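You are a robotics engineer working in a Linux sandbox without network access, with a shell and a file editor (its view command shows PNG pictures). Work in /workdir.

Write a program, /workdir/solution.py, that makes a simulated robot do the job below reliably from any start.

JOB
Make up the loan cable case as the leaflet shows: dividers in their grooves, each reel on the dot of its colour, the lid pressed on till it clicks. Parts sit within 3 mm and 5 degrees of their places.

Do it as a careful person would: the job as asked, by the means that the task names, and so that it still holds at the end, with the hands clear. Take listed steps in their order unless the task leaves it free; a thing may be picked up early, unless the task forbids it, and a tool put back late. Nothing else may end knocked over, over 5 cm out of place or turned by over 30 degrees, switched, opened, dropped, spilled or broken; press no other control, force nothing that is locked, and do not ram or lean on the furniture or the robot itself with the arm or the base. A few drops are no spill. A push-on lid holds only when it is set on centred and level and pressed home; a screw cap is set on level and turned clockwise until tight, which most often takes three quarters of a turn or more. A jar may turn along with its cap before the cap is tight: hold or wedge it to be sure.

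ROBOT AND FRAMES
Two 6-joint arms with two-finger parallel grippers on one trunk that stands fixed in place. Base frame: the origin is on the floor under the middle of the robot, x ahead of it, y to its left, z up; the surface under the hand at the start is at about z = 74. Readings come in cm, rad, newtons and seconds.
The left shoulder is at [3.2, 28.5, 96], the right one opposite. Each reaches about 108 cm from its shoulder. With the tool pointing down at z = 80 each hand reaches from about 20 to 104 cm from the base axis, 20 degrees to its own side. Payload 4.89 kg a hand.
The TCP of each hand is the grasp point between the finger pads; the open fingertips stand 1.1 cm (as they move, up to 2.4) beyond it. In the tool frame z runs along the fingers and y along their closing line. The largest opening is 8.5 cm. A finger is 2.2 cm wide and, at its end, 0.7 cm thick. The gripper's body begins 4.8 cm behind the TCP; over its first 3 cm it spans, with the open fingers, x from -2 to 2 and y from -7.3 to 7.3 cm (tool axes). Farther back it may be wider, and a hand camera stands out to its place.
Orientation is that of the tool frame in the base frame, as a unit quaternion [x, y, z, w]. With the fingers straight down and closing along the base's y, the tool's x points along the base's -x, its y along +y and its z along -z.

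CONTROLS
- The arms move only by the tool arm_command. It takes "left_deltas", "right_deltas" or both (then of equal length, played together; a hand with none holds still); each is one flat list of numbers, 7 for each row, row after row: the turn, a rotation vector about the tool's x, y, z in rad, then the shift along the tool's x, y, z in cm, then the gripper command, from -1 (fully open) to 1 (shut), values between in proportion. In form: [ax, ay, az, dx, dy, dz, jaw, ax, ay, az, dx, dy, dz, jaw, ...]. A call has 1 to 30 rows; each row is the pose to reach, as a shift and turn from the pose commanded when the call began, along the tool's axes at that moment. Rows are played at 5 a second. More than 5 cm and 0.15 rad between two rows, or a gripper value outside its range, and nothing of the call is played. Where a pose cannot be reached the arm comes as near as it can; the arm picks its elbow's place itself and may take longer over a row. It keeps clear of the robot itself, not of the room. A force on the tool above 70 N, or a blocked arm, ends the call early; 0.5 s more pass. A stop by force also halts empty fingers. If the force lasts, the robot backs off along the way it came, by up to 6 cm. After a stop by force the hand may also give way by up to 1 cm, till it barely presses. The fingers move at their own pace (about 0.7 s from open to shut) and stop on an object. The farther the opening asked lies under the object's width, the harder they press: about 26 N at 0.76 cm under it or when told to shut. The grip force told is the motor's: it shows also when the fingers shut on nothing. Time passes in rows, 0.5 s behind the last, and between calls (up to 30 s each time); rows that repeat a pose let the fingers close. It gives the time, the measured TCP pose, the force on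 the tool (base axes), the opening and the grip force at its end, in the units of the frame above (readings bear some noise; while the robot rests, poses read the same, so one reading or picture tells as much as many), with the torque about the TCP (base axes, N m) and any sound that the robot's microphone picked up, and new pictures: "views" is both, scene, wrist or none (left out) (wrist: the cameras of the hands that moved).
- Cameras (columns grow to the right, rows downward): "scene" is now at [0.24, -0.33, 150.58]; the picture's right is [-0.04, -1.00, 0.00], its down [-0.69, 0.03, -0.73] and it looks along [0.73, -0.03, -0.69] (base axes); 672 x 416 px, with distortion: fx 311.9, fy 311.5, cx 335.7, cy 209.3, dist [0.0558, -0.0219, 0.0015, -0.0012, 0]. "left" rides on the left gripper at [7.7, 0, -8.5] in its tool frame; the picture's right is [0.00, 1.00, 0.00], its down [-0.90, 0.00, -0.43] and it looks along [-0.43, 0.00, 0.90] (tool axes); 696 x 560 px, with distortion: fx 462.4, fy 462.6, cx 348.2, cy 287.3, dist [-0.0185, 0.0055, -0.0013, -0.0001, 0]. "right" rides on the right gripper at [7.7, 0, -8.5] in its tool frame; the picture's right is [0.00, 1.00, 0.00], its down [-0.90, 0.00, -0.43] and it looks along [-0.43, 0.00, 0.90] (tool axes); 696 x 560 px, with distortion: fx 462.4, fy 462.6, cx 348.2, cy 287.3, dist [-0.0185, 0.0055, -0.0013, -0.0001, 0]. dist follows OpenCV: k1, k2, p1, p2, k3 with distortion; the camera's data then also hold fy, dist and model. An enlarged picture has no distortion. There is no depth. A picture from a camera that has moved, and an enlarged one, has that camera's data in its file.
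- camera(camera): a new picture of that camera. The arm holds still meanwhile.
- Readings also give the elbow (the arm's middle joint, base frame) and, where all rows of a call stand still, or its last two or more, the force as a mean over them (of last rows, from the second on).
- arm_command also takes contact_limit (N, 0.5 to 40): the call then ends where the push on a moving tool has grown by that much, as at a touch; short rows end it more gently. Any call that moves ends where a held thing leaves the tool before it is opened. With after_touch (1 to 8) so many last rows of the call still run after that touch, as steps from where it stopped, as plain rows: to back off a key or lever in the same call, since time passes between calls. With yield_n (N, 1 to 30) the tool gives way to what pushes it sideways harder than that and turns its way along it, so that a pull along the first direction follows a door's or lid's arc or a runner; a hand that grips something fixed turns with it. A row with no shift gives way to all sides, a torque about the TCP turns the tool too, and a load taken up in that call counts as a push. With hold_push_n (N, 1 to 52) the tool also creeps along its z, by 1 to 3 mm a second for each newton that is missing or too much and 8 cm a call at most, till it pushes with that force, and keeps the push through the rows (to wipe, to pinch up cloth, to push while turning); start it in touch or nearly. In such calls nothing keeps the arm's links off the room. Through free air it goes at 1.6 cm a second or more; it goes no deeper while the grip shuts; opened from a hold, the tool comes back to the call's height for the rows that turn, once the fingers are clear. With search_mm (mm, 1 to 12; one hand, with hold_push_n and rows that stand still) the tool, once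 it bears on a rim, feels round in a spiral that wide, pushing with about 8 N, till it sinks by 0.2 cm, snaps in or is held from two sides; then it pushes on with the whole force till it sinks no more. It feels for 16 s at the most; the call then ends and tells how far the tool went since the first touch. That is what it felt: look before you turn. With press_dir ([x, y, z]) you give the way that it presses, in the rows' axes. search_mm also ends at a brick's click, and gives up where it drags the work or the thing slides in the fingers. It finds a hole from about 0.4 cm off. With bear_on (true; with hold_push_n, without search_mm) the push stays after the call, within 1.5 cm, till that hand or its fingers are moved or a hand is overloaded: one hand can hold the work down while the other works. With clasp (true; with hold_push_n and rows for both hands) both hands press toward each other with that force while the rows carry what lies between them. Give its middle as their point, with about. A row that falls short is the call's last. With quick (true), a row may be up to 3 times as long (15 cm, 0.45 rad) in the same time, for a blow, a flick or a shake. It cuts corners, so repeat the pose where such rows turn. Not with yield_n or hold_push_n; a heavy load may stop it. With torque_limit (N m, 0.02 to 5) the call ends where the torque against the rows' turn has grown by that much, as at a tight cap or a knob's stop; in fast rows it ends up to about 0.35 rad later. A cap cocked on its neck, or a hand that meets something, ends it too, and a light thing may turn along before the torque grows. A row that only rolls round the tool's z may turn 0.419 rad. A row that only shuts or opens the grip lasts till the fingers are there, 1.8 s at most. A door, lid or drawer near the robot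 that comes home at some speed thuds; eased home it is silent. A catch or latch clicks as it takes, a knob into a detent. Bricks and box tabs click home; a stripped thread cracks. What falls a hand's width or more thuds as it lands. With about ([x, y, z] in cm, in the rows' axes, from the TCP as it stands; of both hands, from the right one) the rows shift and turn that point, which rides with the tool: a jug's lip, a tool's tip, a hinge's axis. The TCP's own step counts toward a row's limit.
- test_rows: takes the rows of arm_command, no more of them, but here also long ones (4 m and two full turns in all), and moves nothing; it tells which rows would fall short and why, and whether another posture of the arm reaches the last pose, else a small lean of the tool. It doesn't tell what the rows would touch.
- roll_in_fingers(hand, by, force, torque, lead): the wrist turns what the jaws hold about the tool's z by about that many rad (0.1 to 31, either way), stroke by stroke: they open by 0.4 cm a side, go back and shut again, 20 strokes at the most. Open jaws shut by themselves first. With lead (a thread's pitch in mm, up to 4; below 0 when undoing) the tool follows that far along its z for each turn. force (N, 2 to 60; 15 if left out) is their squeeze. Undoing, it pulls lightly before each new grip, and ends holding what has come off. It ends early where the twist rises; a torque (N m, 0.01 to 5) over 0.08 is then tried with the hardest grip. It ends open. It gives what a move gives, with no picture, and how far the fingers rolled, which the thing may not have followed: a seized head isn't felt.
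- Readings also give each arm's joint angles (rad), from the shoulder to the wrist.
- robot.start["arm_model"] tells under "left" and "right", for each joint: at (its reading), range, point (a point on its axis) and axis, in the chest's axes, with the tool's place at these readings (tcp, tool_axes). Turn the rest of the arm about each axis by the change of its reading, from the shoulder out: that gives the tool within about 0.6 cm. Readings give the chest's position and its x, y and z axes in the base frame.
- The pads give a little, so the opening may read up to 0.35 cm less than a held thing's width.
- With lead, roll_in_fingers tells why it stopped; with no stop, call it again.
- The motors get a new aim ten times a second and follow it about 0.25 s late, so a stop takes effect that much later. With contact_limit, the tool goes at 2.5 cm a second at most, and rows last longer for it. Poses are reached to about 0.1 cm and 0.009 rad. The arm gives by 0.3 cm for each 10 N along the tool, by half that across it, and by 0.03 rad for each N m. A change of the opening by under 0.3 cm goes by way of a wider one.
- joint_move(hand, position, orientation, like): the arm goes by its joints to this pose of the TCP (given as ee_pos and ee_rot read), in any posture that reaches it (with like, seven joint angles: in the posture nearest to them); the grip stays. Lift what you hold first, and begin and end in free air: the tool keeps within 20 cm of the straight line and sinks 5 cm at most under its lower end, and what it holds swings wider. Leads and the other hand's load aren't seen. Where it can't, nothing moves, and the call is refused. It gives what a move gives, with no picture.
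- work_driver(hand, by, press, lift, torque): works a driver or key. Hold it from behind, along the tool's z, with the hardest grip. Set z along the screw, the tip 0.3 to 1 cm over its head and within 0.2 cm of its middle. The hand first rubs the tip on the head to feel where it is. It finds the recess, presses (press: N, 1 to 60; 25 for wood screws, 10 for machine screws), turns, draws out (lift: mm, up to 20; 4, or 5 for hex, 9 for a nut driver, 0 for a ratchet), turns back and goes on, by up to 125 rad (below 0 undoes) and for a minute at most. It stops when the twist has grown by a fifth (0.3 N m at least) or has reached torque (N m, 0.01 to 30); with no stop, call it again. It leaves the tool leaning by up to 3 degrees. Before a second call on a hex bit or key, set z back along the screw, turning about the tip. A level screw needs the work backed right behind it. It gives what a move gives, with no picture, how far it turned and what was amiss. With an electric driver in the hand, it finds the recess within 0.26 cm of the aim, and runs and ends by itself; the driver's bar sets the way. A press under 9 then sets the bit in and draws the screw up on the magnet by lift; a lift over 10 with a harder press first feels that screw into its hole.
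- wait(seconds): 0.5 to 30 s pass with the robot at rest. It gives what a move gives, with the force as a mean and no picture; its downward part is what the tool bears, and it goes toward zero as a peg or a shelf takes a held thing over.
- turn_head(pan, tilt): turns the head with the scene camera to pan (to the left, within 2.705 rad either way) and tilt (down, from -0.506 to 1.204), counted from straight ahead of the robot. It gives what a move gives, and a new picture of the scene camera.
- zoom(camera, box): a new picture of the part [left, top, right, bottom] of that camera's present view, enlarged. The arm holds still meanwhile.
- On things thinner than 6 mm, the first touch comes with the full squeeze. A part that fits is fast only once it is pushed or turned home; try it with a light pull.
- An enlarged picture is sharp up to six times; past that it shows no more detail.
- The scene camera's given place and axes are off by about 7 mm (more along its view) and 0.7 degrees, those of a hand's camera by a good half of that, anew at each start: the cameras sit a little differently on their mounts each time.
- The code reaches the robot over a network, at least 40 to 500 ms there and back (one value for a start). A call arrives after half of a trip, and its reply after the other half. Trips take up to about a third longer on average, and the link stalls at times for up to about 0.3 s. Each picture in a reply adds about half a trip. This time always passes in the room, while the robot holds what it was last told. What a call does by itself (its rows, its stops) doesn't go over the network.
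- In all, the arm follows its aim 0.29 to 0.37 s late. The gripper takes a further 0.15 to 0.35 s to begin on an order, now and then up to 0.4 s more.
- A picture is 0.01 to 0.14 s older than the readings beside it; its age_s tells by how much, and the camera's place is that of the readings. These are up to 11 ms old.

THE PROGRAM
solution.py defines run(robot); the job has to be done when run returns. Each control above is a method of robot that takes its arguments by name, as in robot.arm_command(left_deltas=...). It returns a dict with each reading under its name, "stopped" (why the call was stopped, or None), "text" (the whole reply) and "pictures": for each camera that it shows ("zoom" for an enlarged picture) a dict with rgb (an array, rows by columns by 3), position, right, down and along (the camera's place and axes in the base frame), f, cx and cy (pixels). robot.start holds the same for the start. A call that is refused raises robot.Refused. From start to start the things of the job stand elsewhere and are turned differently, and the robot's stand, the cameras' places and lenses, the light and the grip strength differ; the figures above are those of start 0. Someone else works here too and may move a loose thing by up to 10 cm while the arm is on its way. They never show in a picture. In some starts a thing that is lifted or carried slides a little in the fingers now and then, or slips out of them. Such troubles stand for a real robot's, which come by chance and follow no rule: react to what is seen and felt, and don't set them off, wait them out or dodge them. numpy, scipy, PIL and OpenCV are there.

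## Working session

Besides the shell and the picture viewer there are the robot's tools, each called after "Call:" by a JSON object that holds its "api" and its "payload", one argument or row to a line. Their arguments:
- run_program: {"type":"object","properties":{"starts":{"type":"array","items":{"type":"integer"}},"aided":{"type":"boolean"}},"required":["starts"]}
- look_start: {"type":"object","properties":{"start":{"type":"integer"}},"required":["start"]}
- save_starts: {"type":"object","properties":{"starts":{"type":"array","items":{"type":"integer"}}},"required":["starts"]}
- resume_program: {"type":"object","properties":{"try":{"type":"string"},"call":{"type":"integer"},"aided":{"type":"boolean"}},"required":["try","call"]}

Start 0 reads:
time: 0.0
left_ee_pos: [52.9, 18.54, 104.71]
left_ee_rot: [0.0, 1.0, 0.0, 0.0]
left_ft_force: [-0.1, -0.4, 0.2]
left_ft_torque: [-0.04, -0.01, 0.0]
left_gripper_width: 8.53
left_finger_force: 0.0
left_joint angles: [0.206, 0.063, 0.0, 1.752, 1.815, 1.571, 0.206]
left_elbow: [8.64, 40.92, 138.54]
right_ee_pos: [61.46, -39.59, 99.16]
right_ee_rot: [-0.001, 1.0, 0.001, -0.001]
right_ft_force: [-1.1, 0.0, 0.0]
right_ft_torque: [0.01, -0.01, 0.02]
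right_gripper_width: 8.52
right_finger_force: 0.1
right_joint angles: [-0.201, 0.176, 0.0, 1.772, 1.946, 1.569, -0.202]
right_elbow: [13.45, -42.96, 137.91]
chest position: [-0.01, 0.0, 96.0]
chest axes: [[1.0, 0.0, 0.0], [0.0, 1.0, 0.0], [0.0, 0.0, 1.0]]
head pan, tilt: [-0.037, 0.757]
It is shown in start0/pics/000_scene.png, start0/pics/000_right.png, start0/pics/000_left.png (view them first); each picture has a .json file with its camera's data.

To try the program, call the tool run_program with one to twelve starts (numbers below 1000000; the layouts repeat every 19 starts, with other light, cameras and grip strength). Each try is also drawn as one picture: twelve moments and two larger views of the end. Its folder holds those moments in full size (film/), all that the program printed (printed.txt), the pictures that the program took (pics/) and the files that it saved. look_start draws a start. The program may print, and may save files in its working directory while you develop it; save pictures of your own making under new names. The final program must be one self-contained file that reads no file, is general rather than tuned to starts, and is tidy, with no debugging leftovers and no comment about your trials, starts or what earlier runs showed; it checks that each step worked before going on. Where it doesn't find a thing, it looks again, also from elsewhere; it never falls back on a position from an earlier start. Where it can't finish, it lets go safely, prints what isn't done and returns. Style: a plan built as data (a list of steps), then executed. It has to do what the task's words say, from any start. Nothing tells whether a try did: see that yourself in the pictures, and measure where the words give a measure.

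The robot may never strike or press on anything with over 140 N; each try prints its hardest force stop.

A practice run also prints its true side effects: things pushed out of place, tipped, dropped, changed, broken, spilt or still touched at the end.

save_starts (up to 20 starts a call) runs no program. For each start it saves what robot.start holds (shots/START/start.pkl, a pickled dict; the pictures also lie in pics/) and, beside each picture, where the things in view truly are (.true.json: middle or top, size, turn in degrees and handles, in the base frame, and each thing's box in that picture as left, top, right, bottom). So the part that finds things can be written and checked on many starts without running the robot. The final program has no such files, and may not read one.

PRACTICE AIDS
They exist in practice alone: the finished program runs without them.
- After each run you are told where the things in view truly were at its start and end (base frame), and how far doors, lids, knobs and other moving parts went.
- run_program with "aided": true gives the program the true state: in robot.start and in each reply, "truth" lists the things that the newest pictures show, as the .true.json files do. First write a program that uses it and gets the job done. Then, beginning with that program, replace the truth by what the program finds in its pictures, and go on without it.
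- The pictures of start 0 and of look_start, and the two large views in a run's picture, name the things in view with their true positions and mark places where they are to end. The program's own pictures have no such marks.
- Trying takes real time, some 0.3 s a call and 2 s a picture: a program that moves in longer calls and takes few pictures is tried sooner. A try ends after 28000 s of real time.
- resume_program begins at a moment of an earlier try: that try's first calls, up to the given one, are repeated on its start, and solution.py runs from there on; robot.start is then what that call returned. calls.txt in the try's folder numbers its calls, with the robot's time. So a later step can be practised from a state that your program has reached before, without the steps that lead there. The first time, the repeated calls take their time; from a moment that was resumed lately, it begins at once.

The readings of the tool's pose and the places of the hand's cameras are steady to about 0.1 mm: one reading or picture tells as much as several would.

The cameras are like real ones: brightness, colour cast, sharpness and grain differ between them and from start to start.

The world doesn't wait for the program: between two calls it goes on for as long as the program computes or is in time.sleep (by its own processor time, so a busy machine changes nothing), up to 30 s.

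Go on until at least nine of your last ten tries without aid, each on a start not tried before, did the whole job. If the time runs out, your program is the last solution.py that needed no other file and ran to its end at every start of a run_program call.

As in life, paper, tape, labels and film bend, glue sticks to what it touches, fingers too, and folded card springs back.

```bash
cd /workdir; ls -laR . | head -50; cat start0/pics/*.json; nproc; free -g; python3 -V; pip list 2>/dev/null
```

```text
.:
total 16
drwxr-xr-x  4 agent agent 4096 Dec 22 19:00 .
drwxr-xr-x 22 root  root  4096 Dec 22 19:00 ..
drwxr-xr-x  2 agent agent 4096 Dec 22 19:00 pics
drwxr-xr-x  3 agent agent 4096 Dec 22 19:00 start0

./pics:
total 8
drwxr-xr-x 2 agent agent 4096 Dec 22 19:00 .
drwxr-xr-x 4 agent agent 4096 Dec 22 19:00 ..

./start0:
total 12
drwxr-xr-x 3 agent agent 4096 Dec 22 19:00 .
drwxr-xr-x 4 agent agent 4096 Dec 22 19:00 ..
drwxr-xr-x 2 agent agent 4096 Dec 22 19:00 pics

./start0/pics:
total 1160
drwxr-xr-x 2 agent agent   4096 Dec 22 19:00 .
drwxr-xr-x 3 agent agent   4096 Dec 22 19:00 ..
-rw-r--r-- 1 agent agent    273 Jan  1  1970 000_left.json
-rw-r--r-- 1 agent agent 406217 Jan  1  1970 000_left.png
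-rw-r--r-- 1 agent agent    274 Jan  1  1970 000_right.json
-rw-r--r-- 1 agent agent 407416 Jan  1  1970 000_right.png
-rw-r--r-- 1 agent agent    272 Jan  1  1970 000_scene.json
-rw-r--r-- 1 agent agent 344228 Jan  1  1970 000_scene.png
{"position": [45.27, 18.57, 113.22], "right": [0.0013, 1.0, 0.0017], "down": [0.9032, -0.0019, 0.4292], "along": [0.4292, 0.0009, -0.9032], "f": 462.4, "cx": 348.2, "cy": 287.3, "fy": 462.6, "dist": [-0.0185, 0.0055, -0.0013, -0.0001, 0], "model": "radial", "age_s": 0.102}{"position": [53.91, -39.56, 107.57], "right": [0.0006, 1.0, 0.0034], "down": [0.9039, -0.0019, 0.4279], "along": [0.4279, 0.0028, -0.9039], "f": 462.4, "cx": 348.2, "cy": 287.3, "fy": 462.6, "dist": [-0.0185, 0.0055, -0.0013, -0.0001, 0], "model": "radial", "age_s": 0.085}{"position": [0.24, -0.33, 150.58], "right": [-0.037, -0.9993, 0.0], "down": [-0.6863, 0.0254, -0.7269], "along": [0.7264, -0.0269, -0.6868], "f": 311.9, "cx": 335.7, "cy": 209.3, "fy": 311.5, "dist": [0.0558, -0.0219, 0.0015, -0.0012, 0], "model": "radial", "age_s": 0.1}2
               total        used        free      shared  buff/cache   available
Mem:               3           0           3           0           0           3
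Swap:              0           0           0
Python 3.13.15
```

View /workdir/start0/pics/000_scene.png

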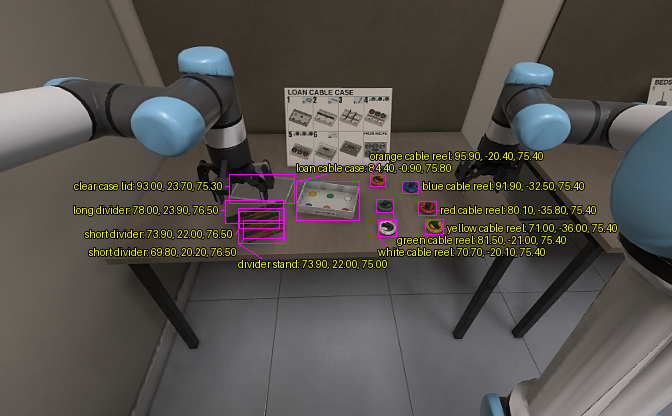

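View /workdir/start0/pics/000_right.png

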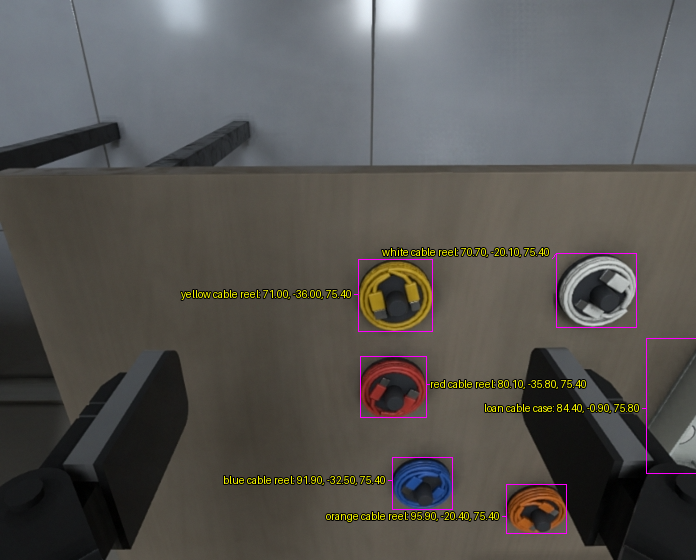

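View /workdir/start0/pics/000_left.png

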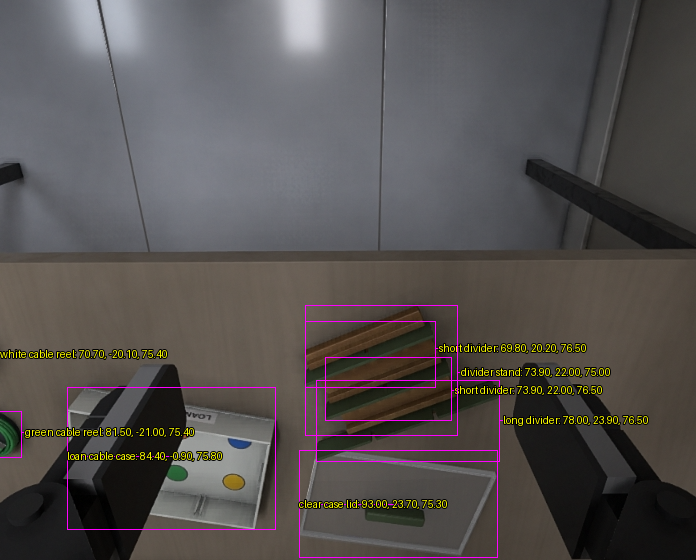

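Call:
{"api": "save_starts", "payload": {
  "starts": [0,1,2,3,4,5,6,7,8,9,10,11,12,13,14,15,16,17,18]
}}

```text
shots/0: start.pkl, pics/000_scene.true.json, pics/000_right.true.json, pics/000_left.true.json
shots/1: start.pkl, pics/000_scene.true.json, pics/000_right.true.json, pics/000_left.true.json
shots/2: start.pkl, pics/000_scene.true.json, pics/000_right.true.json, pics/000_left.true.json
shots/3: start.pkl, pics/000_scene.true.json, pics/000_right.true.json, pics/000_left.true.json
shots/4: start.pkl, pics/000_scene.true.json, pics/000_right.true.json, pics/000_left.true.json
shots/5: start.pkl, pics/000_scene.true.json, pics/000_right.true.json, pics/000_left.true.json
shots/6: start.pkl, pics/000_scene.true.json, pics/000_right.true.json, pics/000_left.true.json
shots/7: start.pkl, pics/000_scene.true.json, pics/000_right.true.json, pics/000_left.true.json
shots/8: start.pkl, pics/000_scene.true.json, pics/000_right.true.json, pics/000_left.true.json
shots/9: start.pkl, pics/000_scene.true.json, pics/000_right.true.json, pics/000_left.true.json
shots/10: start.pkl, pics/000_scene.true.json, pics/000_right.true.json, pics/000_left.true.json
shots/11: start.pkl, pics/000_scene.true.json, pics/000_right.true.json, pics/000_left.true.json
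shots/12: start.pkl, pics/000_scene.true.json, pics/000_right.true.json, pics/000_left.true.json
shots/13: start.pkl, pics/000_scene.true.json, pics/000_right.true.json, pics/000_left.true.json
shots/14: start.pkl, pics/000_scene.true.json, pics/000_right.true.json, pics/000_left.true.json
shots/15: start.pkl, pics/000_scene.true.json, pics/000_right.true.json, pics/000_left.true.json
shots/16: start.pkl, pics/000_scene.true.json, pics/000_right.true.json, pics/000_left.true.json
shots/17: start.pkl, pics/000_scene.true.json, pics/000_right.true.json, pics/000_left.true.json
shots/18: start.pkl, pics/000_scene.true.json, pics/000_right.true.json, pics/000_left.true.json
```

```bash
cd /workdir; ls -R shots | head -40; cat shots/0/pics/*scene*.true.json; python3 -c "import cv2,scipy,numpy;print(cv2.__version__,scipy.__version__,numpy.__version__)"
```

```text
shots:
0
1
10
11
12
13
14
15
16
17
18
2
3
4
5
6
7
8
9

shots/0:
pics
start.pkl

shots/0/pics:
000_left.json
000_left.png
000_left.true.json
000_right.json
000_right.png
000_right.true.json
000_scene.json
000_scene.png
000_scene.true.json

shots/1:
pics
start.pkl

{"time_s": 0.0, "things": [{"name": "loan cable case", "centre": [84.4, -0.9, 75.8], "size": [20.2, 13.6, 3.6], "yaw": -102.0, "tilt": 0, "foot_top_z": [74.0, 77.6], "box": [296, 181, 359, 220]}, {"name": "yellow cable reel", "centre": [71.0, -36.0, 75.4], "size": [5.8, 5.8, 2.9], "yaw": -165.0, "tilt": 0, "foot_top_z": [74.0, 76.9], "box": [425, 219, 443, 234]}, {"name": "green cable reel", "centre": [81.5, -21.0, 75.4], "size": [5.8, 5.8, 2.9], "yaw": -50.0, "tilt": 0, "foot_top_z": [74.0, 76.9], "box": [376, 199, 393, 212]}, {"name": "white cable reel", "centre": [70.7, -20.1, 75.4], "size": [5.8, 5.8, 2.9], "yaw": 60.0, "tilt": 0, "foot_top_z": [74.0,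 76.9], "box": [378, 220, 396, 236]}, {"name": "blue cable reel", "centre": [91.9, -32.5, 75.4], "size": [5.8, 5.8, 2.9], "yaw": 148.0, "tilt": 0, "foot_top_z": [74.0, 76.9], "box": [402, 181, 418, 193]}, {"name": "orange cable reel", "centre": [95.9, -20.4, 75.4], "size": [5.8, 5.8, 2.9], "yaw": -127.0, "tilt": 0, "foot_top_z": [74.0, 76.9], "box": [370, 175, 385, 186]}, {"name": "red cable reel", "centre": [80.1, -35.8, 75.4], "size": [5.8, 5.8, 2.9], "yaw": -27.0, "tilt": 0, "foot_top_z": [74.0, 76.9], "box": [418, 201, 436, 215]}, {"name": "long divider", "centre": [78.0, 23.9, 76.5], "size": [19.5, 0.3, 2.6], "yaw": -65.0, "tilt": 0, "foot_top_z": [75.2, 77.8], "box": [225, 200, 283, 223]}, {"name": "short divider", "centre": [69.8, 20.2, 76.5], "size": [12.9, 0.3, 2.6], "yaw": -65.0, "tilt": 0, "foot_top_z": [75.2, 77.8], "box": [243, 220, 283, 238]}, {"name": "short divider", "centre": [73.9, 22.0, 76.5], "size": [12.9, 0.3, 2.6], "yaw": -65.0, "tilt": 0, "foot_top_z": [75.2, 77.8], "box": [239, 211, 279, 228]}, {"name": "clear case lid", "centre": [93.0, 23.7, 75.3], "size": [20.9, 14.3, 2.6], "yaw": -101.0, "tilt": 0, "foot_top_z": [74.0, 76.6], "box": [229, 174, 294, 203]}, {"name": "divider stand", "centre": [73.9, 22.0, 75.0], "size": [12.0, 12.0, 2.0], "yaw": -65.0, "tilt": 0, "foot_top_z": [74.0, 76.0], "box": [238, 208, 284, 243]}]}4.12.0 1.16.1 2.3.5
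```

```bash
cd /workdir; cat > show_starts.py <<'E'
import json,pickle,numpy as np
for s in range(19):
    st=pickle.load(open(f'shots/{s}/start.pkl','rb'))
    if s==0:
        for k,v in st.items():
            if k=='pictures': print(k,{c:{kk:(vv if kk!='rgb' else vv.shape) for kk,vv in p.items()} for c,p in v.items()})
            else: print(k,repr(v))
    th={}
    for c in ['scene','left','right']:
        for t in json.load(open(f'shots/{s}/pics/000_{c}.true.json'))['things']:
            th[(t['name'],tuple(t['centre']))]=t
    print('==',s,st['left_ee_pos'],st['right_ee_pos'],st['pictures']['scene']['position'])
    for t in sorted(th.values(),key=lambda t:t['name']): print('   ',t['name'],t['centre'],t['size'],t['yaw'],t['foot_top_z'])
E
python3 show_starts.py
```

```text
stopped None
text 'time: 0.0\nleft_ee_pos: [52.9, 18.54, 104.71]\nleft_ee_rot: [0.0, 1.0, 0.0, 0.0]\nleft_ft_force: [-0.1, -0.4, 0.2]\nleft_ft_torque: [-0.04, -0.01, 0.0]\nleft_gripper_width: 8.53\nleft_finger_force: 0.0\nleft_joint angles: [0.206, 0.063, 0.0, 1.752, 1.815, 1.571, 0.206]\nleft_elbow: [8.64, 40.92, 138.54]\nright_ee_pos: [61.46, -39.59, 99.16]\nright_ee_rot: [-0.001, 1.0, 0.001, -0.001]\nright_ft_force: [-1.1, 0.0, 0.0]\nright_ft_torque: [0.01, -0.01, 0.02]\nright_gripper_width: 8.52\nright_finger_force: 0.1\nright_joint angles: [-0.201, 0.176, 0.0, 1.772, 1.946, 1.569, -0.202]\nright_elbow: [13.45, -42.96, 137.91]\nchest position: [-0.01, 0.0, 96.0]\nchest axes: [[1.0, 0.0, 0.0], [0.0, 1.0, 0.0], [0.0, 0.0, 1.0]]\nhead pan, tilt: [-0.037, 0.757]'
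time 0.0
left_ee_pos [52.9, 18.54, 104.71]
left_ee_rot [0.0, 1.0, 0.0, 0.0]
left_ft_force [-0.1, -0.4, 0.2]
left_ft_torque [-0.04, -0.01, 0.0]
left_gripper_width 8.53
left_finger_force 0.0
left_joint angles [0.206, 0.063, 0.0, 1.752, 1.815, 1.571, 0.206]
left_elbow [8.64, 40.92, 138.54]
right_ee_pos [61.46, -39.59, 99.16]
right_ee_rot [-0.001, 1.0, 0.001, -0.001]
right_ft_force [-1.1, 0.0, 0.0]
right_ft_torque [0.01, -0.01, 0.02]
right_gripper_width 8.52
right_finger_force 0.1
right_joint angles [-0.201, 0.176, 0.0, 1.772, 1.946, 1.569, -0.202]
right_elbow [13.45, -42.96, 137.91]
chest position [-0.01, 0.0, 96.0]
chest axes [[1.0, 0.0, 0.0], [0.0, 1.0, 0.0], [0.0, 0.0, 1.0]]
head pan, tilt [-0.037, 0.757]
pictures {'scene': {'position': array([  0.24,  -0.33, 150.58]), 'right': array([-0.037 , -0.9993,  0.    ]), 'down': array([-0.6863,  0.0254, -0.7269]), 'along': array([ 0.7264, -0.0269, -0.6868]), 'f': 311.9, 'cx': 335.7, 'cy': 209.3, 'fy': 311.5, 'dist': array([ 0.0558, -0.0219,  0.0015, -0.0012,  0.    ]), 'model': 'radial', 'age_s': 0.1, 'rgb': (416, 672, 3)}, 'right': {'position': array([ 53.91, -39.56, 107.57]), 'right': array([6.0e-04, 1.0e+00, 3.4e-03]), 'down': array([ 0.9039, -0.0019,  0.4279]), 'along': array([ 0.4279,  0.0028, -0.9039]), 'f': 462.4, 'cx': 348.2, 'cy': 287.3, 'fy': 462.6, 'dist': array([-0.0185,  0.0055, -0.0013, -0.0001,  0.    ]), 'model': 'radial', 'age_s': 0.085, 'rgb': (560, 696, 3)}, 'left': {'position': array([ 45.27,  18.57, 113.22]), 'right': array([0.0013, 1.    , 0.0017]), 'down': array([ 0.9032, -0.0019,  0.4292]), 'along': array([ 4.292e-01,  9.000e-04, -9.032e-01]), 'f': 462.4, 'cx': 348.2, 'cy': 287.3, 'fy': 462.6, 'dist': array([-0.0185,  0.0055, -0.0013, -0.0001,  0.    ]), 'model': 'radial', 'age_s': 0.102, 'rgb': (560, 696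, 3)}}
arm_model {'left': {'at': [0.20525, 0.06283, 0.0, 1.75283, 1.81549, 1.5708, 0.20525], 'range': [[-2.96706, 2.96706], [-1.65806, 1.95477], [0.0, 0.0], [0.03491, 2.86234], [-1.15192, 4.76475], [-2.96706, 2.96706], [-3.05433, 3.05433]], 'point': [[6.0, 42.0, 0.0], [3.19, 28.49, 0.0], [3.19, 28.49, 0.0], [8.47, 40.77, 42.42], [45.7, 33.02, 32.92], [43.11, 20.58, 32.92], [52.9, 18.54, 22.92]], 'axis': [[0.0, 0.0, -1.0], [0.2039, 0.979, 0.0], [0.0, 0.0, 0.0], [0.2039, 0.979, 0.0], [-0.2039, -0.979, 0.0], [0.979, -0.2039, 0.0], [0.0, 0.0001, 1.0]], 'slides': [False, False, False, False, False, False, False], 'tcp': [52.9, 18.54, 8.71], 'tool_axes': [[-1.0, 0.0, 0.0], [0.0, 1.0, -0.0001], [0.0, -0.0001, -1.0]]}, 'right': {'at': [-0.20124, 0.1768, 0.0, 1.77186, 1.94674, 1.56923, -0.20228], 'range': [[-2.96706, 2.96706], [-1.65806, 1.95477], [0.0, 0.0], [0.03491, 2.86234], [-1.15192, 4.76475], [-2.96706, 2.96706], [-3.05433, 3.05433]], 'point': [[6.0, -42.0, 0.0], [8.76, -28.48, 0.0], [8.76, -28.48, 0.0], [13.46, -42.81, 41.84], [49.16, -50.09, 27.38], [51.7, -37.65, 27.38], [61.49, -39.63, 17.36]], 'axis': [[0.0, 0.0, 1.0], [0.1999, 0.9798, 0.0], [0.0, 0.0, 0.0], [0.1999, 0.9798, 0.0], [-0.1999, -0.9798, 0.0], [-0.9798, 0.1999, 0.0019], [-0.0016, 0.0019, -1.0]], 'slides': [False, False, False, False, False, False, False], 'tcp': [61.46, -39.6, 3.15], 'tool_axes': [[-1.0, -0.0011, 0.0016], [-0.0011, 1.0, 0.0019], [-0.0016, 0.0019, -1.0]]}}
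== 0 [52.9, 18.54, 104.71] [61.46, -39.59, 99.16] [  0.24  -0.33 150.58]
    blue cable reel [91.9, -32.5, 75.4] [5.8, 5.8, 2.9] 148.0 [74.0, 76.9]
    clear case lid [93.0, 23.7, 75.3] [20.9, 14.3, 2.6] -101.0 [74.0, 76.6]
    divider stand [73.9, 22.0, 75.0] [12.0, 12.0, 2.0] -65.0 [74.0, 76.0]
    green cable reel [81.5, -21.0, 75.4] [5.8, 5.8, 2.9] -50.0 [74.0, 76.9]
    loan cable case [84.4, -0.9, 75.8] [20.2, 13.6, 3.6] -102.0 [74.0, 77.6]
    long divider [78.0, 23.9, 76.5] [19.5, 0.3, 2.6] -65.0 [75.2, 77.8]
    orange cable reel [95.9, -20.4, 75.4] [5.8, 5.8, 2.9] -127.0 [74.0, 76.9]
    red cable reel [80.1, -35.8, 75.4] [5.8, 5.8, 2.9] -27.0 [74.0, 76.9]
    short divider [69.8, 20.2, 76.5] [12.9, 0.3, 2.6] -65.0 [75.2, 77.8]
    short divider [73.9, 22.0, 76.5] [12.9, 0.3, 2.6] -65.0 [75.2, 77.8]
    white cable reel [70.7, -20.1, 75.4] [5.8, 5.8, 2.9] 60.0 [74.0, 76.9]
    yellow cable reel [71.0, -36.0, 75.4] [5.8, 5.8, 2.9] -165.0 [74.0, 76.9]
== 1 [53.97, 15.18, 108.51] [71.48, -33.74, 102.86] [  0.34  -0.47 150.76]
    blue cable reel [94.7, -33.0, 75.4] [5.8, 5.8, 2.9] 121.0 [74.0, 76.9]
    clear case lid [97.5, 23.3, 75.3] [20.9, 14.3, 2.6] -90.0 [74.0, 76.6]
    divider stand [75.3, 29.1, 75.0] [12.0, 12.0, 2.0] -100.0 [74.0, 76.0]
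    green cable reel [81.7, -18.8, 75.4] [5.8, 5.8, 2.9] -40.0 [74.0, 76.9]
    loan cable case [84.1, -0.8, 75.8] [20.2, 13.6, 3.6] -105.0 [74.0, 77.6]
    long divider [79.7, 28.4, 76.5] [19.5, 0.3, 2.6] -100.0 [75.2, 77.8]
    orange cable reel [93.0, -18.6, 75.4] [5.8, 5.8, 2.9] -128.0 [74.0, 76.9]
    red cable reel [84.2, -29.4, 75.4] [5.8, 5.8, 2.9] -48.0 [74.0, 76.9]
    short divider [70.8, 29.9, 76.5] [12.9, 0.3, 2.6] -100.0 [75.2, 77.8]
    short divider [75.3, 29.1, 76.5] [12.9, 0.3, 2.6] -100.0 [75.2, 77.8]
    white cable reel [71.7, -22.5, 75.4] [5.8, 5.8, 2.9] 68.0 [74.0, 76.9]
    yellow cable reel [68.7, -32.2, 75.4] [5.8, 5.8, 2.9] -144.0 [74.0, 76.9]
== 2 [61.19, 17.78, 103.0] [58.72, -33.78, 105.11] [ 3.2000e-01 -1.4000e-01  1.5069e+02]
    blue cable reel [102.2, -28.3, 75.4] [5.8, 5.8, 2.9] 140.0 [74.0, 76.9]
    clear case lid [91.1, 25.1, 75.3] [20.9, 14.3, 2.6] -92.0 [74.0, 76.6]
    divider stand [73.5, 27.6, 75.0] [12.0, 12.0, 2.0] -112.0 [74.0, 76.0]
    green cable reel [81.6, -20.3, 75.4] [5.8, 5.8, 2.9] -53.0 [74.0, 76.9]
    loan cable case [82.2, -0.8, 75.8] [20.2, 13.6, 3.6] -81.0 [74.0, 77.6]
    long divider [77.7, 26.0, 76.5] [19.5, 0.3, 2.6] -112.0 [75.2, 77.8]
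    orange cable reel [90.8, -23.8, 75.4] [5.8, 5.8, 2.9] -107.0 [74.0, 76.9]
    red cable reel [87.4, -32.7, 75.4] [5.8, 5.8, 2.9] -12.0 [74.0, 76.9]
    short divider [69.4, 29.3, 76.5] [12.9, 0.3, 2.6] -112.0 [75.2, 77.8]
    short divider [73.5, 27.6, 76.5] [12.9, 0.3, 2.6] -112.0 [75.2, 77.8]
    white cable reel [70.3, -20.7, 75.4] [5.8, 5.8, 2.9] 47.0 [74.0, 76.9]
    yellow cable reel [69.6, -33.6, 75.4] [5.8, 5.8, 2.9] -163.0 [74.0, 76.9]
== 3 [65.45, 28.59, 100.57] [62.98, -32.94, 105.74] [  0.73   2.   152.11]
    blue cable reel [91.5, -33.5, 75.4] [5.8, 5.8, 2.9] 136.0 [74.0, 76.9]
    clear case lid [91.4, 29.4, 75.3] [20.9, 14.3, 2.6] -127.0 [74.0, 76.6]
    divider stand [71.1, 23.6, 75.0] [12.0, 12.0, 2.0] -91.0 [74.0, 76.0]
    green cable reel [81.6, -20.3, 75.4] [5.8, 5.8, 2.9] -54.0 [74.0, 76.9]
    loan cable case [80.0, -0.8, 75.8] [20.2, 13.6, 3.6] -109.0 [74.0, 77.6]
    long divider [75.6, 23.5, 76.5] [19.5, 0.3, 2.6] -91.0 [75.2, 77.8]
    orange cable reel [91.3, -23.7, 75.4] [5.8, 5.8, 2.9] -152.0 [74.0, 76.9]
    red cable reel [79.9, -35.6, 75.4] [5.8, 5.8, 2.9] -48.0 [74.0, 76.9]
    short divider [66.6, 23.6, 76.5] [12.9, 0.3, 2.6] -91.0 [75.2, 77.8]
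    short divider [71.1, 23.6, 76.5] [12.9, 0.3, 2.6] -91.0 [75.2, 77.8]
    white cable reel [71.2, -19.3, 75.4] [5.8, 5.8, 2.9] 49.0 [74.0, 76.9]
    yellow cable reel [68.9, -30.7, 75.4] [5.8, 5.8, 2.9] -127.0 [74.0, 76.9]
== 4 [69.82, 25.86, 98.59] [52.02, -20.89, 103.38] [  0.59   0.96 151.35]
    blue cable reel [91.5, -31.0, 75.4] [5.8, 5.8, 2.9] 133.0 [74.0, 76.9]
    clear case lid [98.5, 27.5, 75.3] [20.9, 14.3, 2.6] -80.0 [74.0, 76.6]
    divider stand [73.1, 30.2, 75.0] [12.0, 12.0, 2.0] -102.0 [74.0, 76.0]
    green cable reel [81.4, -19.1, 75.4] [5.8, 5.8, 2.9] -49.0 [74.0, 76.9]
    loan cable case [80.7, 2.5, 75.8] [20.2, 13.6, 3.6] -81.0 [74.0, 77.6]
    long divider [77.5, 29.3, 76.5] [19.5, 0.3, 2.6] -102.0 [75.2, 77.8]
    orange cable reel [92.4, -16.4, 75.4] [5.8, 5.8, 2.9] -154.0 [74.0, 76.9]
    red cable reel [80.8, -34.9, 75.4] [5.8, 5.8, 2.9] -39.0 [74.0, 76.9]
    short divider [68.7, 31.1, 76.5] [12.9, 0.3, 2.6] -102.0 [75.2, 77.8]
    short divider [73.1, 30.2, 76.5] [12.9, 0.3, 2.6] -102.0 [75.2, 77.8]
    white cable reel [69.1, -21.9, 75.4] [5.8, 5.8, 2.9] 67.0 [74.0, 76.9]
    yellow cable reel [71.2, -34.7, 75.4] [5.8, 5.8, 2.9] -161.0 [74.0, 76.9]
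== 5 [62.24, 24.33, 105.98] [55.27, -27.96, 107.11] [  0.17   0.56 150.47]
    blue cable reel [95.5, -33.2, 75.4] [5.8, 5.8, 2.9] 127.0 [74.0, 76.9]
    clear case lid [90.1, 25.9, 75.3] [20.9, 14.3, 2.6] -101.0 [74.0, 76.6]
    divider stand [72.0, 24.2, 75.0] [12.0, 12.0, 2.0] -84.0 [74.0, 76.0]
    green cable reel [81.8, -18.3, 75.4] [5.8, 5.8, 2.9] -61.0 [74.0, 76.9]
    loan cable case [83.9, -0.5, 75.8] [20.2, 13.6, 3.6] -64.0 [74.0, 77.6]
    long divider [76.5, 24.7, 76.5] [19.5, 0.3, 2.6] -84.0 [75.2, 77.8]
    orange cable reel [96.5, -17.6, 75.4] [5.8, 5.8, 2.9] -93.0 [74.0, 76.9]
    red cable reel [83.9, -32.6, 75.4] [5.8, 5.8, 2.9] -47.0 [74.0, 76.9]
    short divider [67.5, 23.8, 76.5] [12.9, 0.3, 2.6] -84.0 [75.2, 77.8]
    short divider [72.0, 24.2, 76.5] [12.9, 0.3, 2.6] -84.0 [75.2, 77.8]
    white cable reel [68.7, -19.6, 75.4] [5.8, 5.8, 2.9] 66.0 [74.0, 76.9]
    yellow cable reel [70.9, -31.2, 75.4] [5.8, 5.8, 2.9] -142.0 [74.0, 76.9]
== 6 [66.45, 24.32, 100.81] [52.14, -32.74, 102.66] [ -0.7    2.1  149.52]
    blue cable reel [101.8, -27.6, 75.4] [5.8, 5.8, 2.9] 145.0 [74.0, 76.9]
    clear case lid [93.8, 23.6, 75.3] [20.9, 14.3, 2.6] -94.0 [74.0, 76.6]
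    divider stand [73.5, 22.9, 75.0] [12.0, 12.0, 2.0] -64.0 [74.0, 76.0]
    green cable reel [81.5, -21.0, 75.4] [5.8, 5.8, 2.9] -50.0 [74.0, 76.9]
    loan cable case [86.0, -1.0, 75.8] [20.2, 13.6, 3.6] -118.0 [74.0, 77.6]
    long divider [77.6, 24.8, 76.5] [19.5, 0.3, 2.6] -64.0 [75.2, 77.8]
    orange cable reel [91.2, -24.2, 75.4] [5.8, 5.8, 2.9] -140.0 [74.0, 76.9]
    red cable reel [84.8, -34.3, 75.4] [5.8, 5.8, 2.9] -22.0 [74.0, 76.9]
    short divider [69.5, 20.9, 76.5] [12.9, 0.3, 2.6] -64.0 [75.2, 77.8]
    short divider [73.5, 22.9, 76.5] [12.9, 0.3, 2.6] -64.0 [75.2, 77.8]
    white cable reel [70.6, -24.6, 75.4] [5.8, 5.8, 2.9] 75.0 [74.0, 76.9]
    yellow cable reel [71.3, -34.7, 75.4] [5.8, 5.8, 2.9] -121.0 [74.0, 76.9]
== 7 [56.85, 26.17, 106.68] [60.3, -24.42, 104.79] [  0.2    0.49 150.51]
    blue cable reel [93.3, -33.7, 75.4] [5.8, 5.8, 2.9] 140.0 [74.0, 76.9]
    clear case lid [94.1, 25.6, 75.3] [20.9, 14.3, 2.6] -95.0 [74.0, 76.6]
    divider stand [75.9, 29.1, 75.0] [12.0, 12.0, 2.0] -98.0 [74.0, 76.0]
    green cable reel [81.8, -20.3, 75.4] [5.8, 5.8, 2.9] -56.0 [74.0, 76.9]
    loan cable case [81.6, 1.2, 75.8] [20.2, 13.6, 3.6] -97.0 [74.0, 77.6]
    long divider [80.4, 28.5, 76.5] [19.5, 0.3, 2.6] -98.0 [75.2, 77.8]
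    orange cable reel [92.0, -18.1, 75.4] [5.8, 5.8, 2.9] -123.0 [74.0, 76.9]
    red cable reel [79.3, -29.8, 75.4] [5.8, 5.8, 2.9] -26.0 [74.0, 76.9]
    short divider [71.5, 29.8, 76.5] [12.9, 0.3, 2.6] -98.0 [75.2, 77.8]
    short divider [75.9, 29.1, 76.5] [12.9, 0.3, 2.6] -98.0 [75.2, 77.8]
    white cable reel [69.0, -18.3, 75.4] [5.8, 5.8, 2.9] 33.0 [74.0, 76.9]
    yellow cable reel [68.8, -32.9, 75.4] [5.8, 5.8, 2.9] -137.0 [74.0, 76.9]
== 8 [59.17, 29.42, 98.68] [56.6, -20.5, 100.74] [3.4000e-01 5.0000e-02 1.5073e+02]
    blue cable reel [103.1, -24.7, 75.4] [5.8, 5.8, 2.9] 137.0 [74.0, 76.9]
    clear case lid [89.3, 31.3, 75.3] [20.9, 14.3, 2.6] -96.0 [74.0, 76.6]
    divider stand [72.3, 30.1, 75.0] [12.0, 12.0, 2.0] -93.0 [74.0, 76.0]
    green cable reel [81.5, -21.0, 75.4] [5.8, 5.8, 2.9] -50.0 [74.0, 76.9]
    loan cable case [79.4, -1.7, 75.8] [20.2, 13.6, 3.6] -127.0 [74.0, 77.6]
    long divider [76.8, 29.9, 76.5] [19.5, 0.3, 2.6] -93.0 [75.2, 77.8]
    orange cable reel [92.1, -24.5, 75.4] [5.8, 5.8, 2.9] -134.0 [74.0, 76.9]
    red cable reel [81.8, -31.8, 75.4] [5.8, 5.8, 2.9] -23.0 [74.0, 76.9]
    short divider [67.8, 30.3, 76.5] [12.9, 0.3, 2.6] -93.0 [75.2, 77.8]
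    short divider [72.3, 30.1, 76.5] [12.9, 0.3, 2.6] -93.0 [75.2, 77.8]
    white cable reel [71.2, -22.8, 75.4] [5.8, 5.8, 2.9] 28.0 [74.0, 76.9]
    yellow cable reel [71.8, -34.7, 75.4] [5.8, 5.8, 2.9] -135.0 [74.0, 76.9]
== 9 [65.61, 29.38, 106.83] [62.25, -35.35, 107.4] [  0.3   -0.84 150.75]
    blue cable reel [98.1, -31.9, 75.4] [5.8, 5.8, 2.9] 129.0 [74.0, 76.9]
    clear case lid [93.1, 22.3, 75.3] [20.9, 14.3, 2.6] -95.0 [74.0, 76.6]
    divider stand [74.4, 25.2, 75.0] [12.0, 12.0, 2.0] -114.0 [74.0, 76.0]
    green cable reel [81.3, -21.2, 75.4] [5.8, 5.8, 2.9] -26.0 [74.0, 76.9]
    loan cable case [77.0, -0.5, 75.8] [20.2, 13.6, 3.6] -89.0 [74.0, 77.6]
    long divider [78.5, 23.4, 76.5] [19.5, 0.3, 2.6] -114.0 [75.2, 77.8]
    orange cable reel [92.9, -16.8, 75.4] [5.8, 5.8, 2.9] -136.0 [74.0, 76.9]
    red cable reel [82.7, -32.3, 75.4] [5.8, 5.8, 2.9] -63.0 [74.0, 76.9]
    short divider [70.2, 27.1, 76.5] [12.9, 0.3, 2.6] -114.0 [75.2, 77.8]
    short divider [74.4, 25.2, 76.5] [12.9, 0.3, 2.6] -114.0 [75.2, 77.8]
    white cable reel [69.4, -18.5, 75.4] [5.8, 5.8, 2.9] 71.0 [74.0, 76.9]
    yellow cable reel [68.4, -33.1, 75.4] [5.8, 5.8, 2.9] -158.0 [74.0, 76.9]
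== 10 [52.3, 20.15, 104.24] [59.16, -37.18, 99.47] [  0.2    0.26 150.49]
    blue cable reel [99.0, -32.5, 75.4] [5.8, 5.8, 2.9] 121.0 [74.0, 76.9]
    clear case lid [91.8, 26.2, 75.3] [20.9, 14.3, 2.6] -70.0 [74.0, 76.6]
    divider stand [71.3, 22.4, 75.0] [12.0, 12.0, 2.0] -110.0 [74.0, 76.0]
    green cable reel [81.8, -20.4, 75.4] [5.8, 5.8, 2.9] -23.0 [74.0, 76.9]
    loan cable case [79.0, -1.7, 75.8] [20.2, 13.6, 3.6] -79.0 [74.0, 77.6]
    long divider [75.6, 20.9, 76.5] [19.5, 0.3, 2.6] -110.0 [75.2, 77.8]
    orange cable reel [94.2, -7.8, 75.4] [5.8, 5.8, 2.9] -96.0 [74.0, 76.9]
    red cable reel [85.1, -29.7, 75.4] [5.8, 5.8, 2.9] -68.0 [74.0, 76.9]
    short divider [67.1, 24.0, 76.5] [12.9, 0.3, 2.6] -110.0 [75.2, 77.8]
    short divider [71.3, 22.4, 76.5] [12.9, 0.3, 2.6] -110.0 [75.2, 77.8]
    white cable reel [69.9, -19.9, 75.4] [5.8, 5.8, 2.9] 73.0 [74.0, 76.9]
    yellow cable reel [70.4, -33.2, 75.4] [5.8, 5.8, 2.9] -169.0 [74.0, 76.9]
== 11 [65.45, 17.49, 103.84] [61.09, -28.01, 98.11] [  0.18  -0.7  150.49]
    blue cable reel [93.3, -35.1, 75.4] [5.8, 5.8, 2.9] 128.0 [74.0, 76.9]
    clear case lid [92.6, 29.8, 75.3] [20.9, 14.3, 2.6] -85.0 [74.0, 76.6]
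    divider stand [74.9, 27.5, 75.0] [12.0, 12.0, 2.0] -74.0 [74.0, 76.0]
    green cable reel [81.8, -19.5, 75.4] [5.8, 5.8, 2.9] -45.0 [74.0, 76.9]
    loan cable case [85.1, 1.6, 75.8] [20.2, 13.6, 3.6] -122.0 [74.0, 77.6]
    long divider [79.2, 28.8, 76.5] [19.5, 0.3, 2.6] -74.0 [75.2, 77.8]
    orange cable reel [93.0, -23.0, 75.4] [5.8, 5.8, 2.9] -157.0 [74.0, 76.9]
    red cable reel [82.4, -33.4, 75.4] [5.8, 5.8, 2.9] -54.0 [74.0, 76.9]
    short divider [70.6, 26.2, 76.5] [12.9, 0.3, 2.6] -74.0 [75.2, 77.8]
    short divider [74.9, 27.5, 76.5] [12.9, 0.3, 2.6] -74.0 [75.2, 77.8]
    white cable reel [70.5, -23.5, 75.4] [5.8, 5.8, 2.9] 66.0 [74.0, 76.9]
    yellow cable reel [69.6, -34.2, 75.4] [5.8, 5.8, 2.9] -149.0 [74.0, 76.9]
== 12 [61.65, 17.0, 106.03] [68.24, -26.14, 100.55] [2.4000e-01 1.0000e-01 1.5057e+02]
    blue cable reel [94.3, -34.7, 75.4] [5.8, 5.8, 2.9] 125.0 [74.0, 76.9]
    clear case lid [91.4, 31.3, 75.3] [20.9, 14.3, 2.6] -79.0 [74.0, 76.6]
    divider stand [73.0, 28.5, 75.0] [12.0, 12.0, 2.0] -110.0 [74.0, 76.0]
    green cable reel [81.6, -20.7, 75.4] [5.8, 5.8, 2.9] -47.0 [74.0, 76.9]
    loan cable case [83.1, 0.4, 75.8] [20.2, 13.6, 3.6] -119.0 [74.0, 77.6]
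    long divider [77.3, 27.0, 76.5] [19.5, 0.3, 2.6] -110.0 [75.2, 77.8]
    orange cable reel [95.5, -21.1, 75.4] [5.8, 5.8, 2.9] -130.0 [74.0, 76.9]
    red cable reel [80.4, -32.8, 75.4] [5.8, 5.8, 2.9] -52.0 [74.0, 76.9]
    short divider [68.8, 30.1, 76.5] [12.9, 0.3, 2.6] -110.0 [75.2, 77.8]
    short divider [73.0, 28.5, 76.5] [12.9, 0.3, 2.6] -110.0 [75.2, 77.8]
    white cable reel [68.4, -18.1, 75.4] [5.8, 5.8, 2.9] 60.0 [74.0, 76.9]
    yellow cable reel [67.6, -30.8, 75.4] [5.8, 5.8, 2.9] -148.0 [74.0, 76.9]
== 13 [57.84, 20.26, 106.05] [58.18, -30.89, 100.98] [1.8000e-01 1.1000e-01 1.5045e+02]
    blue cable reel [91.3, -31.0, 75.4] [5.8, 5.8, 2.9] 111.0 [74.0, 76.9]
    clear case lid [91.8, 27.6, 75.3] [20.9, 14.3, 2.6] -96.0 [74.0, 76.6]
    divider stand [73.1, 24.7, 75.0] [12.0, 12.0, 2.0] -108.0 [74.0, 76.0]
    green cable reel [81.8, -20.4, 75.4] [5.8, 5.8, 2.9] -48.0 [74.0, 76.9]
    loan cable case [84.3, -2.4, 75.8] [20.2, 13.6, 3.6] -95.0 [74.0, 77.6]
    long divider [77.3, 23.3, 76.5] [19.5, 0.3, 2.6] -108.0 [75.2, 77.8]
    orange cable reel [92.2, -21.2, 75.4] [5.8, 5.8, 2.9] -149.0 [74.0, 76.9]
    red cable reel [79.8, -32.5, 75.4] [5.8, 5.8, 2.9] -19.0 [74.0, 76.9]
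    short divider [68.8, 26.1, 76.5] [12.9, 0.3, 2.6] -108.0 [75.2, 77.8]
    short divider [73.1, 24.7, 76.5] [12.9, 0.3, 2.6] -108.0 [75.2, 77.8]
    white cable reel [71.0, -22.7, 75.4] [5.8, 5.8, 2.9] 18.0 [74.0, 76.9]
    yellow cable reel [70.3, -32.2, 75.4] [5.8, 5.8, 2.9] -141.0 [74.0, 76.9]
== 14 [71.01, 23.74, 98.91] [72.14, -31.59, 98.94] [  0.22  -0.58 150.55]
    blue cable reel [94.2, -32.9, 75.4] [5.8, 5.8, 2.9] 127.0 [74.0, 76.9]
    clear case lid [97.4, 29.4, 75.3] [20.9, 14.3, 2.6] -83.0 [74.0, 76.6]
    divider stand [75.3, 29.8, 75.0] [12.0, 12.0, 2.0] -72.0 [74.0, 76.0]
    green cable reel [81.5, -21.0, 75.4] [5.8, 5.8, 2.9] -50.0 [74.0, 76.9]
    loan cable case [86.3, -0.1, 75.8] [20.2, 13.6, 3.6] -73.0 [74.0, 77.6]
    long divider [79.6, 31.2, 76.5] [19.5, 0.3, 2.6] -72.0 [75.2, 77.8]
    orange cable reel [92.3, -21.4, 75.4] [5.8, 5.8, 2.9] -153.0 [74.0, 76.9]
    red cable reel [81.6, -35.6, 75.4] [5.8, 5.8, 2.9] -44.0 [74.0, 76.9]
    short divider [71.0, 28.4, 76.5] [12.9, 0.3, 2.6] -72.0 [75.2, 77.8]
    short divider [75.3, 29.8, 76.5] [12.9, 0.3, 2.6] -72.0 [75.2, 77.8]
    white cable reel [68.7, -21.0, 75.4] [5.8, 5.8, 2.9] 65.0 [74.0, 76.9]
    yellow cable reel [68.9, -33.6, 75.4] [5.8, 5.8, 2.9] -160.0 [74.0, 76.9]
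== 15 [65.73, 20.94, 102.63] [58.22, -23.99, 98.58] [  0.26   0.32 150.6 ]
    blue cable reel [94.7, -30.8, 75.4] [5.8, 5.8, 2.9] 144.0 [74.0, 76.9]
    clear case lid [88.5, 29.4, 75.3] [20.9, 14.3, 2.6] -92.0 [74.0, 76.6]
    divider stand [70.8, 22.3, 75.0] [12.0, 12.0, 2.0] -100.0 [74.0, 76.0]
    green cable reel [81.2, -19.5, 75.4] [5.8, 5.8, 2.9] -68.0 [74.0, 76.9]
    loan cable case [81.5, -1.5, 75.8] [20.2, 13.6, 3.6] -89.0 [74.0, 77.6]
    long divider [75.3, 21.5, 76.5] [19.5, 0.3, 2.6] -100.0 [75.2, 77.8]
    orange cable reel [96.2, -18.3, 75.4] [5.8, 5.8, 2.9] -121.0 [74.0, 76.9]
    red cable reel [83.5, -33.2, 75.4] [5.8, 5.8, 2.9] -58.0 [74.0, 76.9]
    short divider [66.4, 23.1, 76.5] [12.9, 0.3, 2.6] -100.0 [75.2, 77.8]
    short divider [70.8, 22.3, 76.5] [12.9, 0.3, 2.6] -100.0 [75.2, 77.8]
    white cable reel [71.8, -20.9, 75.4] [5.8, 5.8, 2.9] 46.0 [74.0, 76.9]
    yellow cable reel [70.6, -30.9, 75.4] [5.8, 5.8, 2.9] -127.0 [74.0, 76.9]
== 16 [69.9, 24.47, 98.98] [58.51, -29.47, 100.4] [ 3.700e-01 -1.500e-01  1.508e+02]
    blue cable reel [93.5, -32.7, 75.4] [5.8, 5.8, 2.9] 127.0 [74.0, 76.9]
    clear case lid [94.8, 31.0, 75.3] [20.9, 14.3, 2.6] -90.0 [74.0, 76.6]
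    divider stand [74.3, 24.5, 75.0] [12.0, 12.0, 2.0] -83.0 [74.0, 76.0]
    green cable reel [81.5, -21.0, 75.4] [5.8, 5.8, 2.9] -50.0 [74.0, 76.9]
    loan cable case [85.6, -1.0, 75.8] [20.2, 13.6, 3.6] -100.0 [74.0, 77.6]
    long divider [78.8, 25.1, 76.5] [19.5, 0.3, 2.6] -83.0 [75.2, 77.8]
    orange cable reel [100.3, -13.9, 75.4] [5.8, 5.8, 2.9] -145.0 [74.0, 76.9]
    red cable reel [83.8, -31.0, 75.4] [5.8, 5.8, 2.9] -38.0 [74.0, 76.9]
    short divider [69.9, 24.0, 76.5] [12.9, 0.3, 2.6] -83.0 [75.2, 77.8]
    short divider [74.3, 24.5, 76.5] [12.9, 0.3, 2.6] -83.0 [75.2, 77.8]
    white cable reel [72.3, -20.2, 75.4] [5.8, 5.8, 2.9] 16.0 [74.0, 76.9]
    yellow cable reel [72.6, -36.3, 75.4] [5.8, 5.8, 2.9] -174.0 [74.0, 76.9]
== 17 [53.89, 15.42, 108.54] [65.89, -25.27, 104.14] [  0.34   0.39 150.74]
    blue cable reel [103.1, -28.9, 75.4] [5.8, 5.8, 2.9] 114.0 [74.0, 76.9]
    clear case lid [91.7, 27.8, 75.3] [20.9, 14.3, 2.6] -83.0 [74.0, 76.6]
    divider stand [72.9, 21.0, 75.0] [12.0, 12.0, 2.0] -77.0 [74.0, 76.0]
    green cable reel [81.5, -21.0, 75.4] [5.8, 5.8, 2.9] -50.0 [74.0, 76.9]
    loan cable case [80.2, -0.8, 75.8] [20.2, 13.6, 3.6] -94.0 [74.0, 77.6]
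    long divider [77.3, 22.0, 76.5] [19.5, 0.3, 2.6] -77.0 [75.2, 77.8]
    orange cable reel [94.0, -18.8, 75.4] [5.8, 5.8, 2.9] -160.0 [74.0, 76.9]
    red cable reel [82.8, -31.7, 75.4] [5.8, 5.8, 2.9] -13.0 [74.0, 76.9]
    short divider [68.5, 20.0, 76.5] [12.9, 0.3, 2.6] -77.0 [75.2, 77.8]
    short divider [72.9, 21.0, 76.5] [12.9, 0.3, 2.6] -77.0 [75.2, 77.8]
    white cable reel [70.5, -20.2, 75.4] [5.8, 5.8, 2.9] 54.0 [74.0, 76.9]
    yellow cable reel [71.7, -31.4, 75.4] [5.8, 5.8, 2.9] -142.0 [74.0, 76.9]
== 18 [54.41, 13.46, 106.41] [61.12, -25.24, 104.8] [3.4000e-01 5.0000e-02 1.5075e+02]
    blue cable reel [94.3, -34.1, 75.4] [5.8, 5.8, 2.9] 137.0 [74.0, 76.9]
    clear case lid [98.9, 22.8, 75.3] [20.9, 14.3, 2.6] -71.0 [74.0, 76.6]
    divider stand [71.3, 23.4, 75.0] [12.0, 12.0, 2.0] -93.0 [74.0, 76.0]
    green cable reel [80.5, -18.1, 75.4] [5.8, 5.8, 2.9] -83.0 [74.0, 76.9]
    loan cable case [77.7, -1.4, 75.8] [20.2, 13.6, 3.6] -93.0 [74.0, 77.6]
    long divider [75.8, 23.1, 76.5] [19.5, 0.3, 2.6] -93.0 [75.2, 77.8]
    orange cable reel [92.7, -17.6, 75.4] [5.8, 5.8, 2.9] -125.0 [74.0, 76.9]
    red cable reel [81.3, -29.1, 75.4] [5.8, 5.8, 2.9] -64.0 [74.0, 76.9]
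    short divider [66.8, 23.6, 76.5] [12.9, 0.3, 2.6] -93.0 [75.2, 77.8]
    short divider [71.3, 23.4, 76.5] [12.9, 0.3, 2.6] -93.0 [75.2, 77.8]
    white cable reel [69.7, -22.5, 75.4] [5.8, 5.8, 2.9] 56.0 [74.0, 76.9]
    yellow cable reel [70.8, -35.5, 75.4] [5.8, 5.8, 2.9] -149.0 [74.0, 76.9]
```

```bash
cd /workdir; cat > solution.py <<'E'
import numpy as np, pickle
from scipy.spatial.transform import Rotation as Rot
def pose(r,h): return np.array(r[h+'_ee_pos']), Rot.from_quat(r[h+'_ee_rot'])
def down(yaw,pitch=0):
    return Rot.from_euler('z',yaw,degrees=True)*Rot.from_quat([0,1,0,0])*Rot.from_euler('y',pitch,degrees=True)
def run(robot):
    st={'r':robot.start}
    def go(h,p,R,views='none'):
        p0,R0=pose(st['r'],h)
        d=R0.inv().apply(np.array(p)-p0); rv=(R0.inv()*R).as_rotvec()
        n=int(max(1,np.ceil(max(np.linalg.norm(d)/3.5,np.linalg.norm(rv)/.12))))
        rows=[]
        for i in range(1,n+1): rows+=list(rv*i/n)+list(d*i/n)+[-1]
        st['r']=robot.arm_command(**{h+'_deltas':rows},views=views)
        print(st['r']['text'])
    print(robot.start.keys(), robot.start.get('truth'))
    robot.zoom(camera='scene',box=[280,85,396,170])
    robot.zoom(camera='scene',box=[283,85,340,135])
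    robot.zoom(camera='scene',box=[338,85,396,135])
    robot.zoom(camera='scene',box=[283,125,340,170])
    robot.zoom(camera='scene',box=[338,125,396,170])
    robot.zoom(camera='scene',box=[285,170,375,230])
    robot.zoom(camera='scene',box=[220,165,305,250])
    go('left',[84,0,95],down(-12,-25),'wrist')
    go('left',[84,0,87],down(-12,0),'wrist')
    robot.zoom(camera='left',box=[174,140,522,420])
    go('left',[84,0,87],down(78,0),'wrist')
    robot.zoom(camera='left',box=[174,140,522,420])
    go('left',[74,22,88],down(25,0),'wrist')
    go('left',[74,22,88],down(-65,0),'wrist')
    go('left',[93,23,88],down(-11,0),'wrist')
    go('right',[75,-28,88],down(0,0),'wrist')
    go('left',[90,0,95],down(0,30),'wrist')
    go('left',[90,0,90],down(0,50),'wrist')
E
```

```text
(no output)
```

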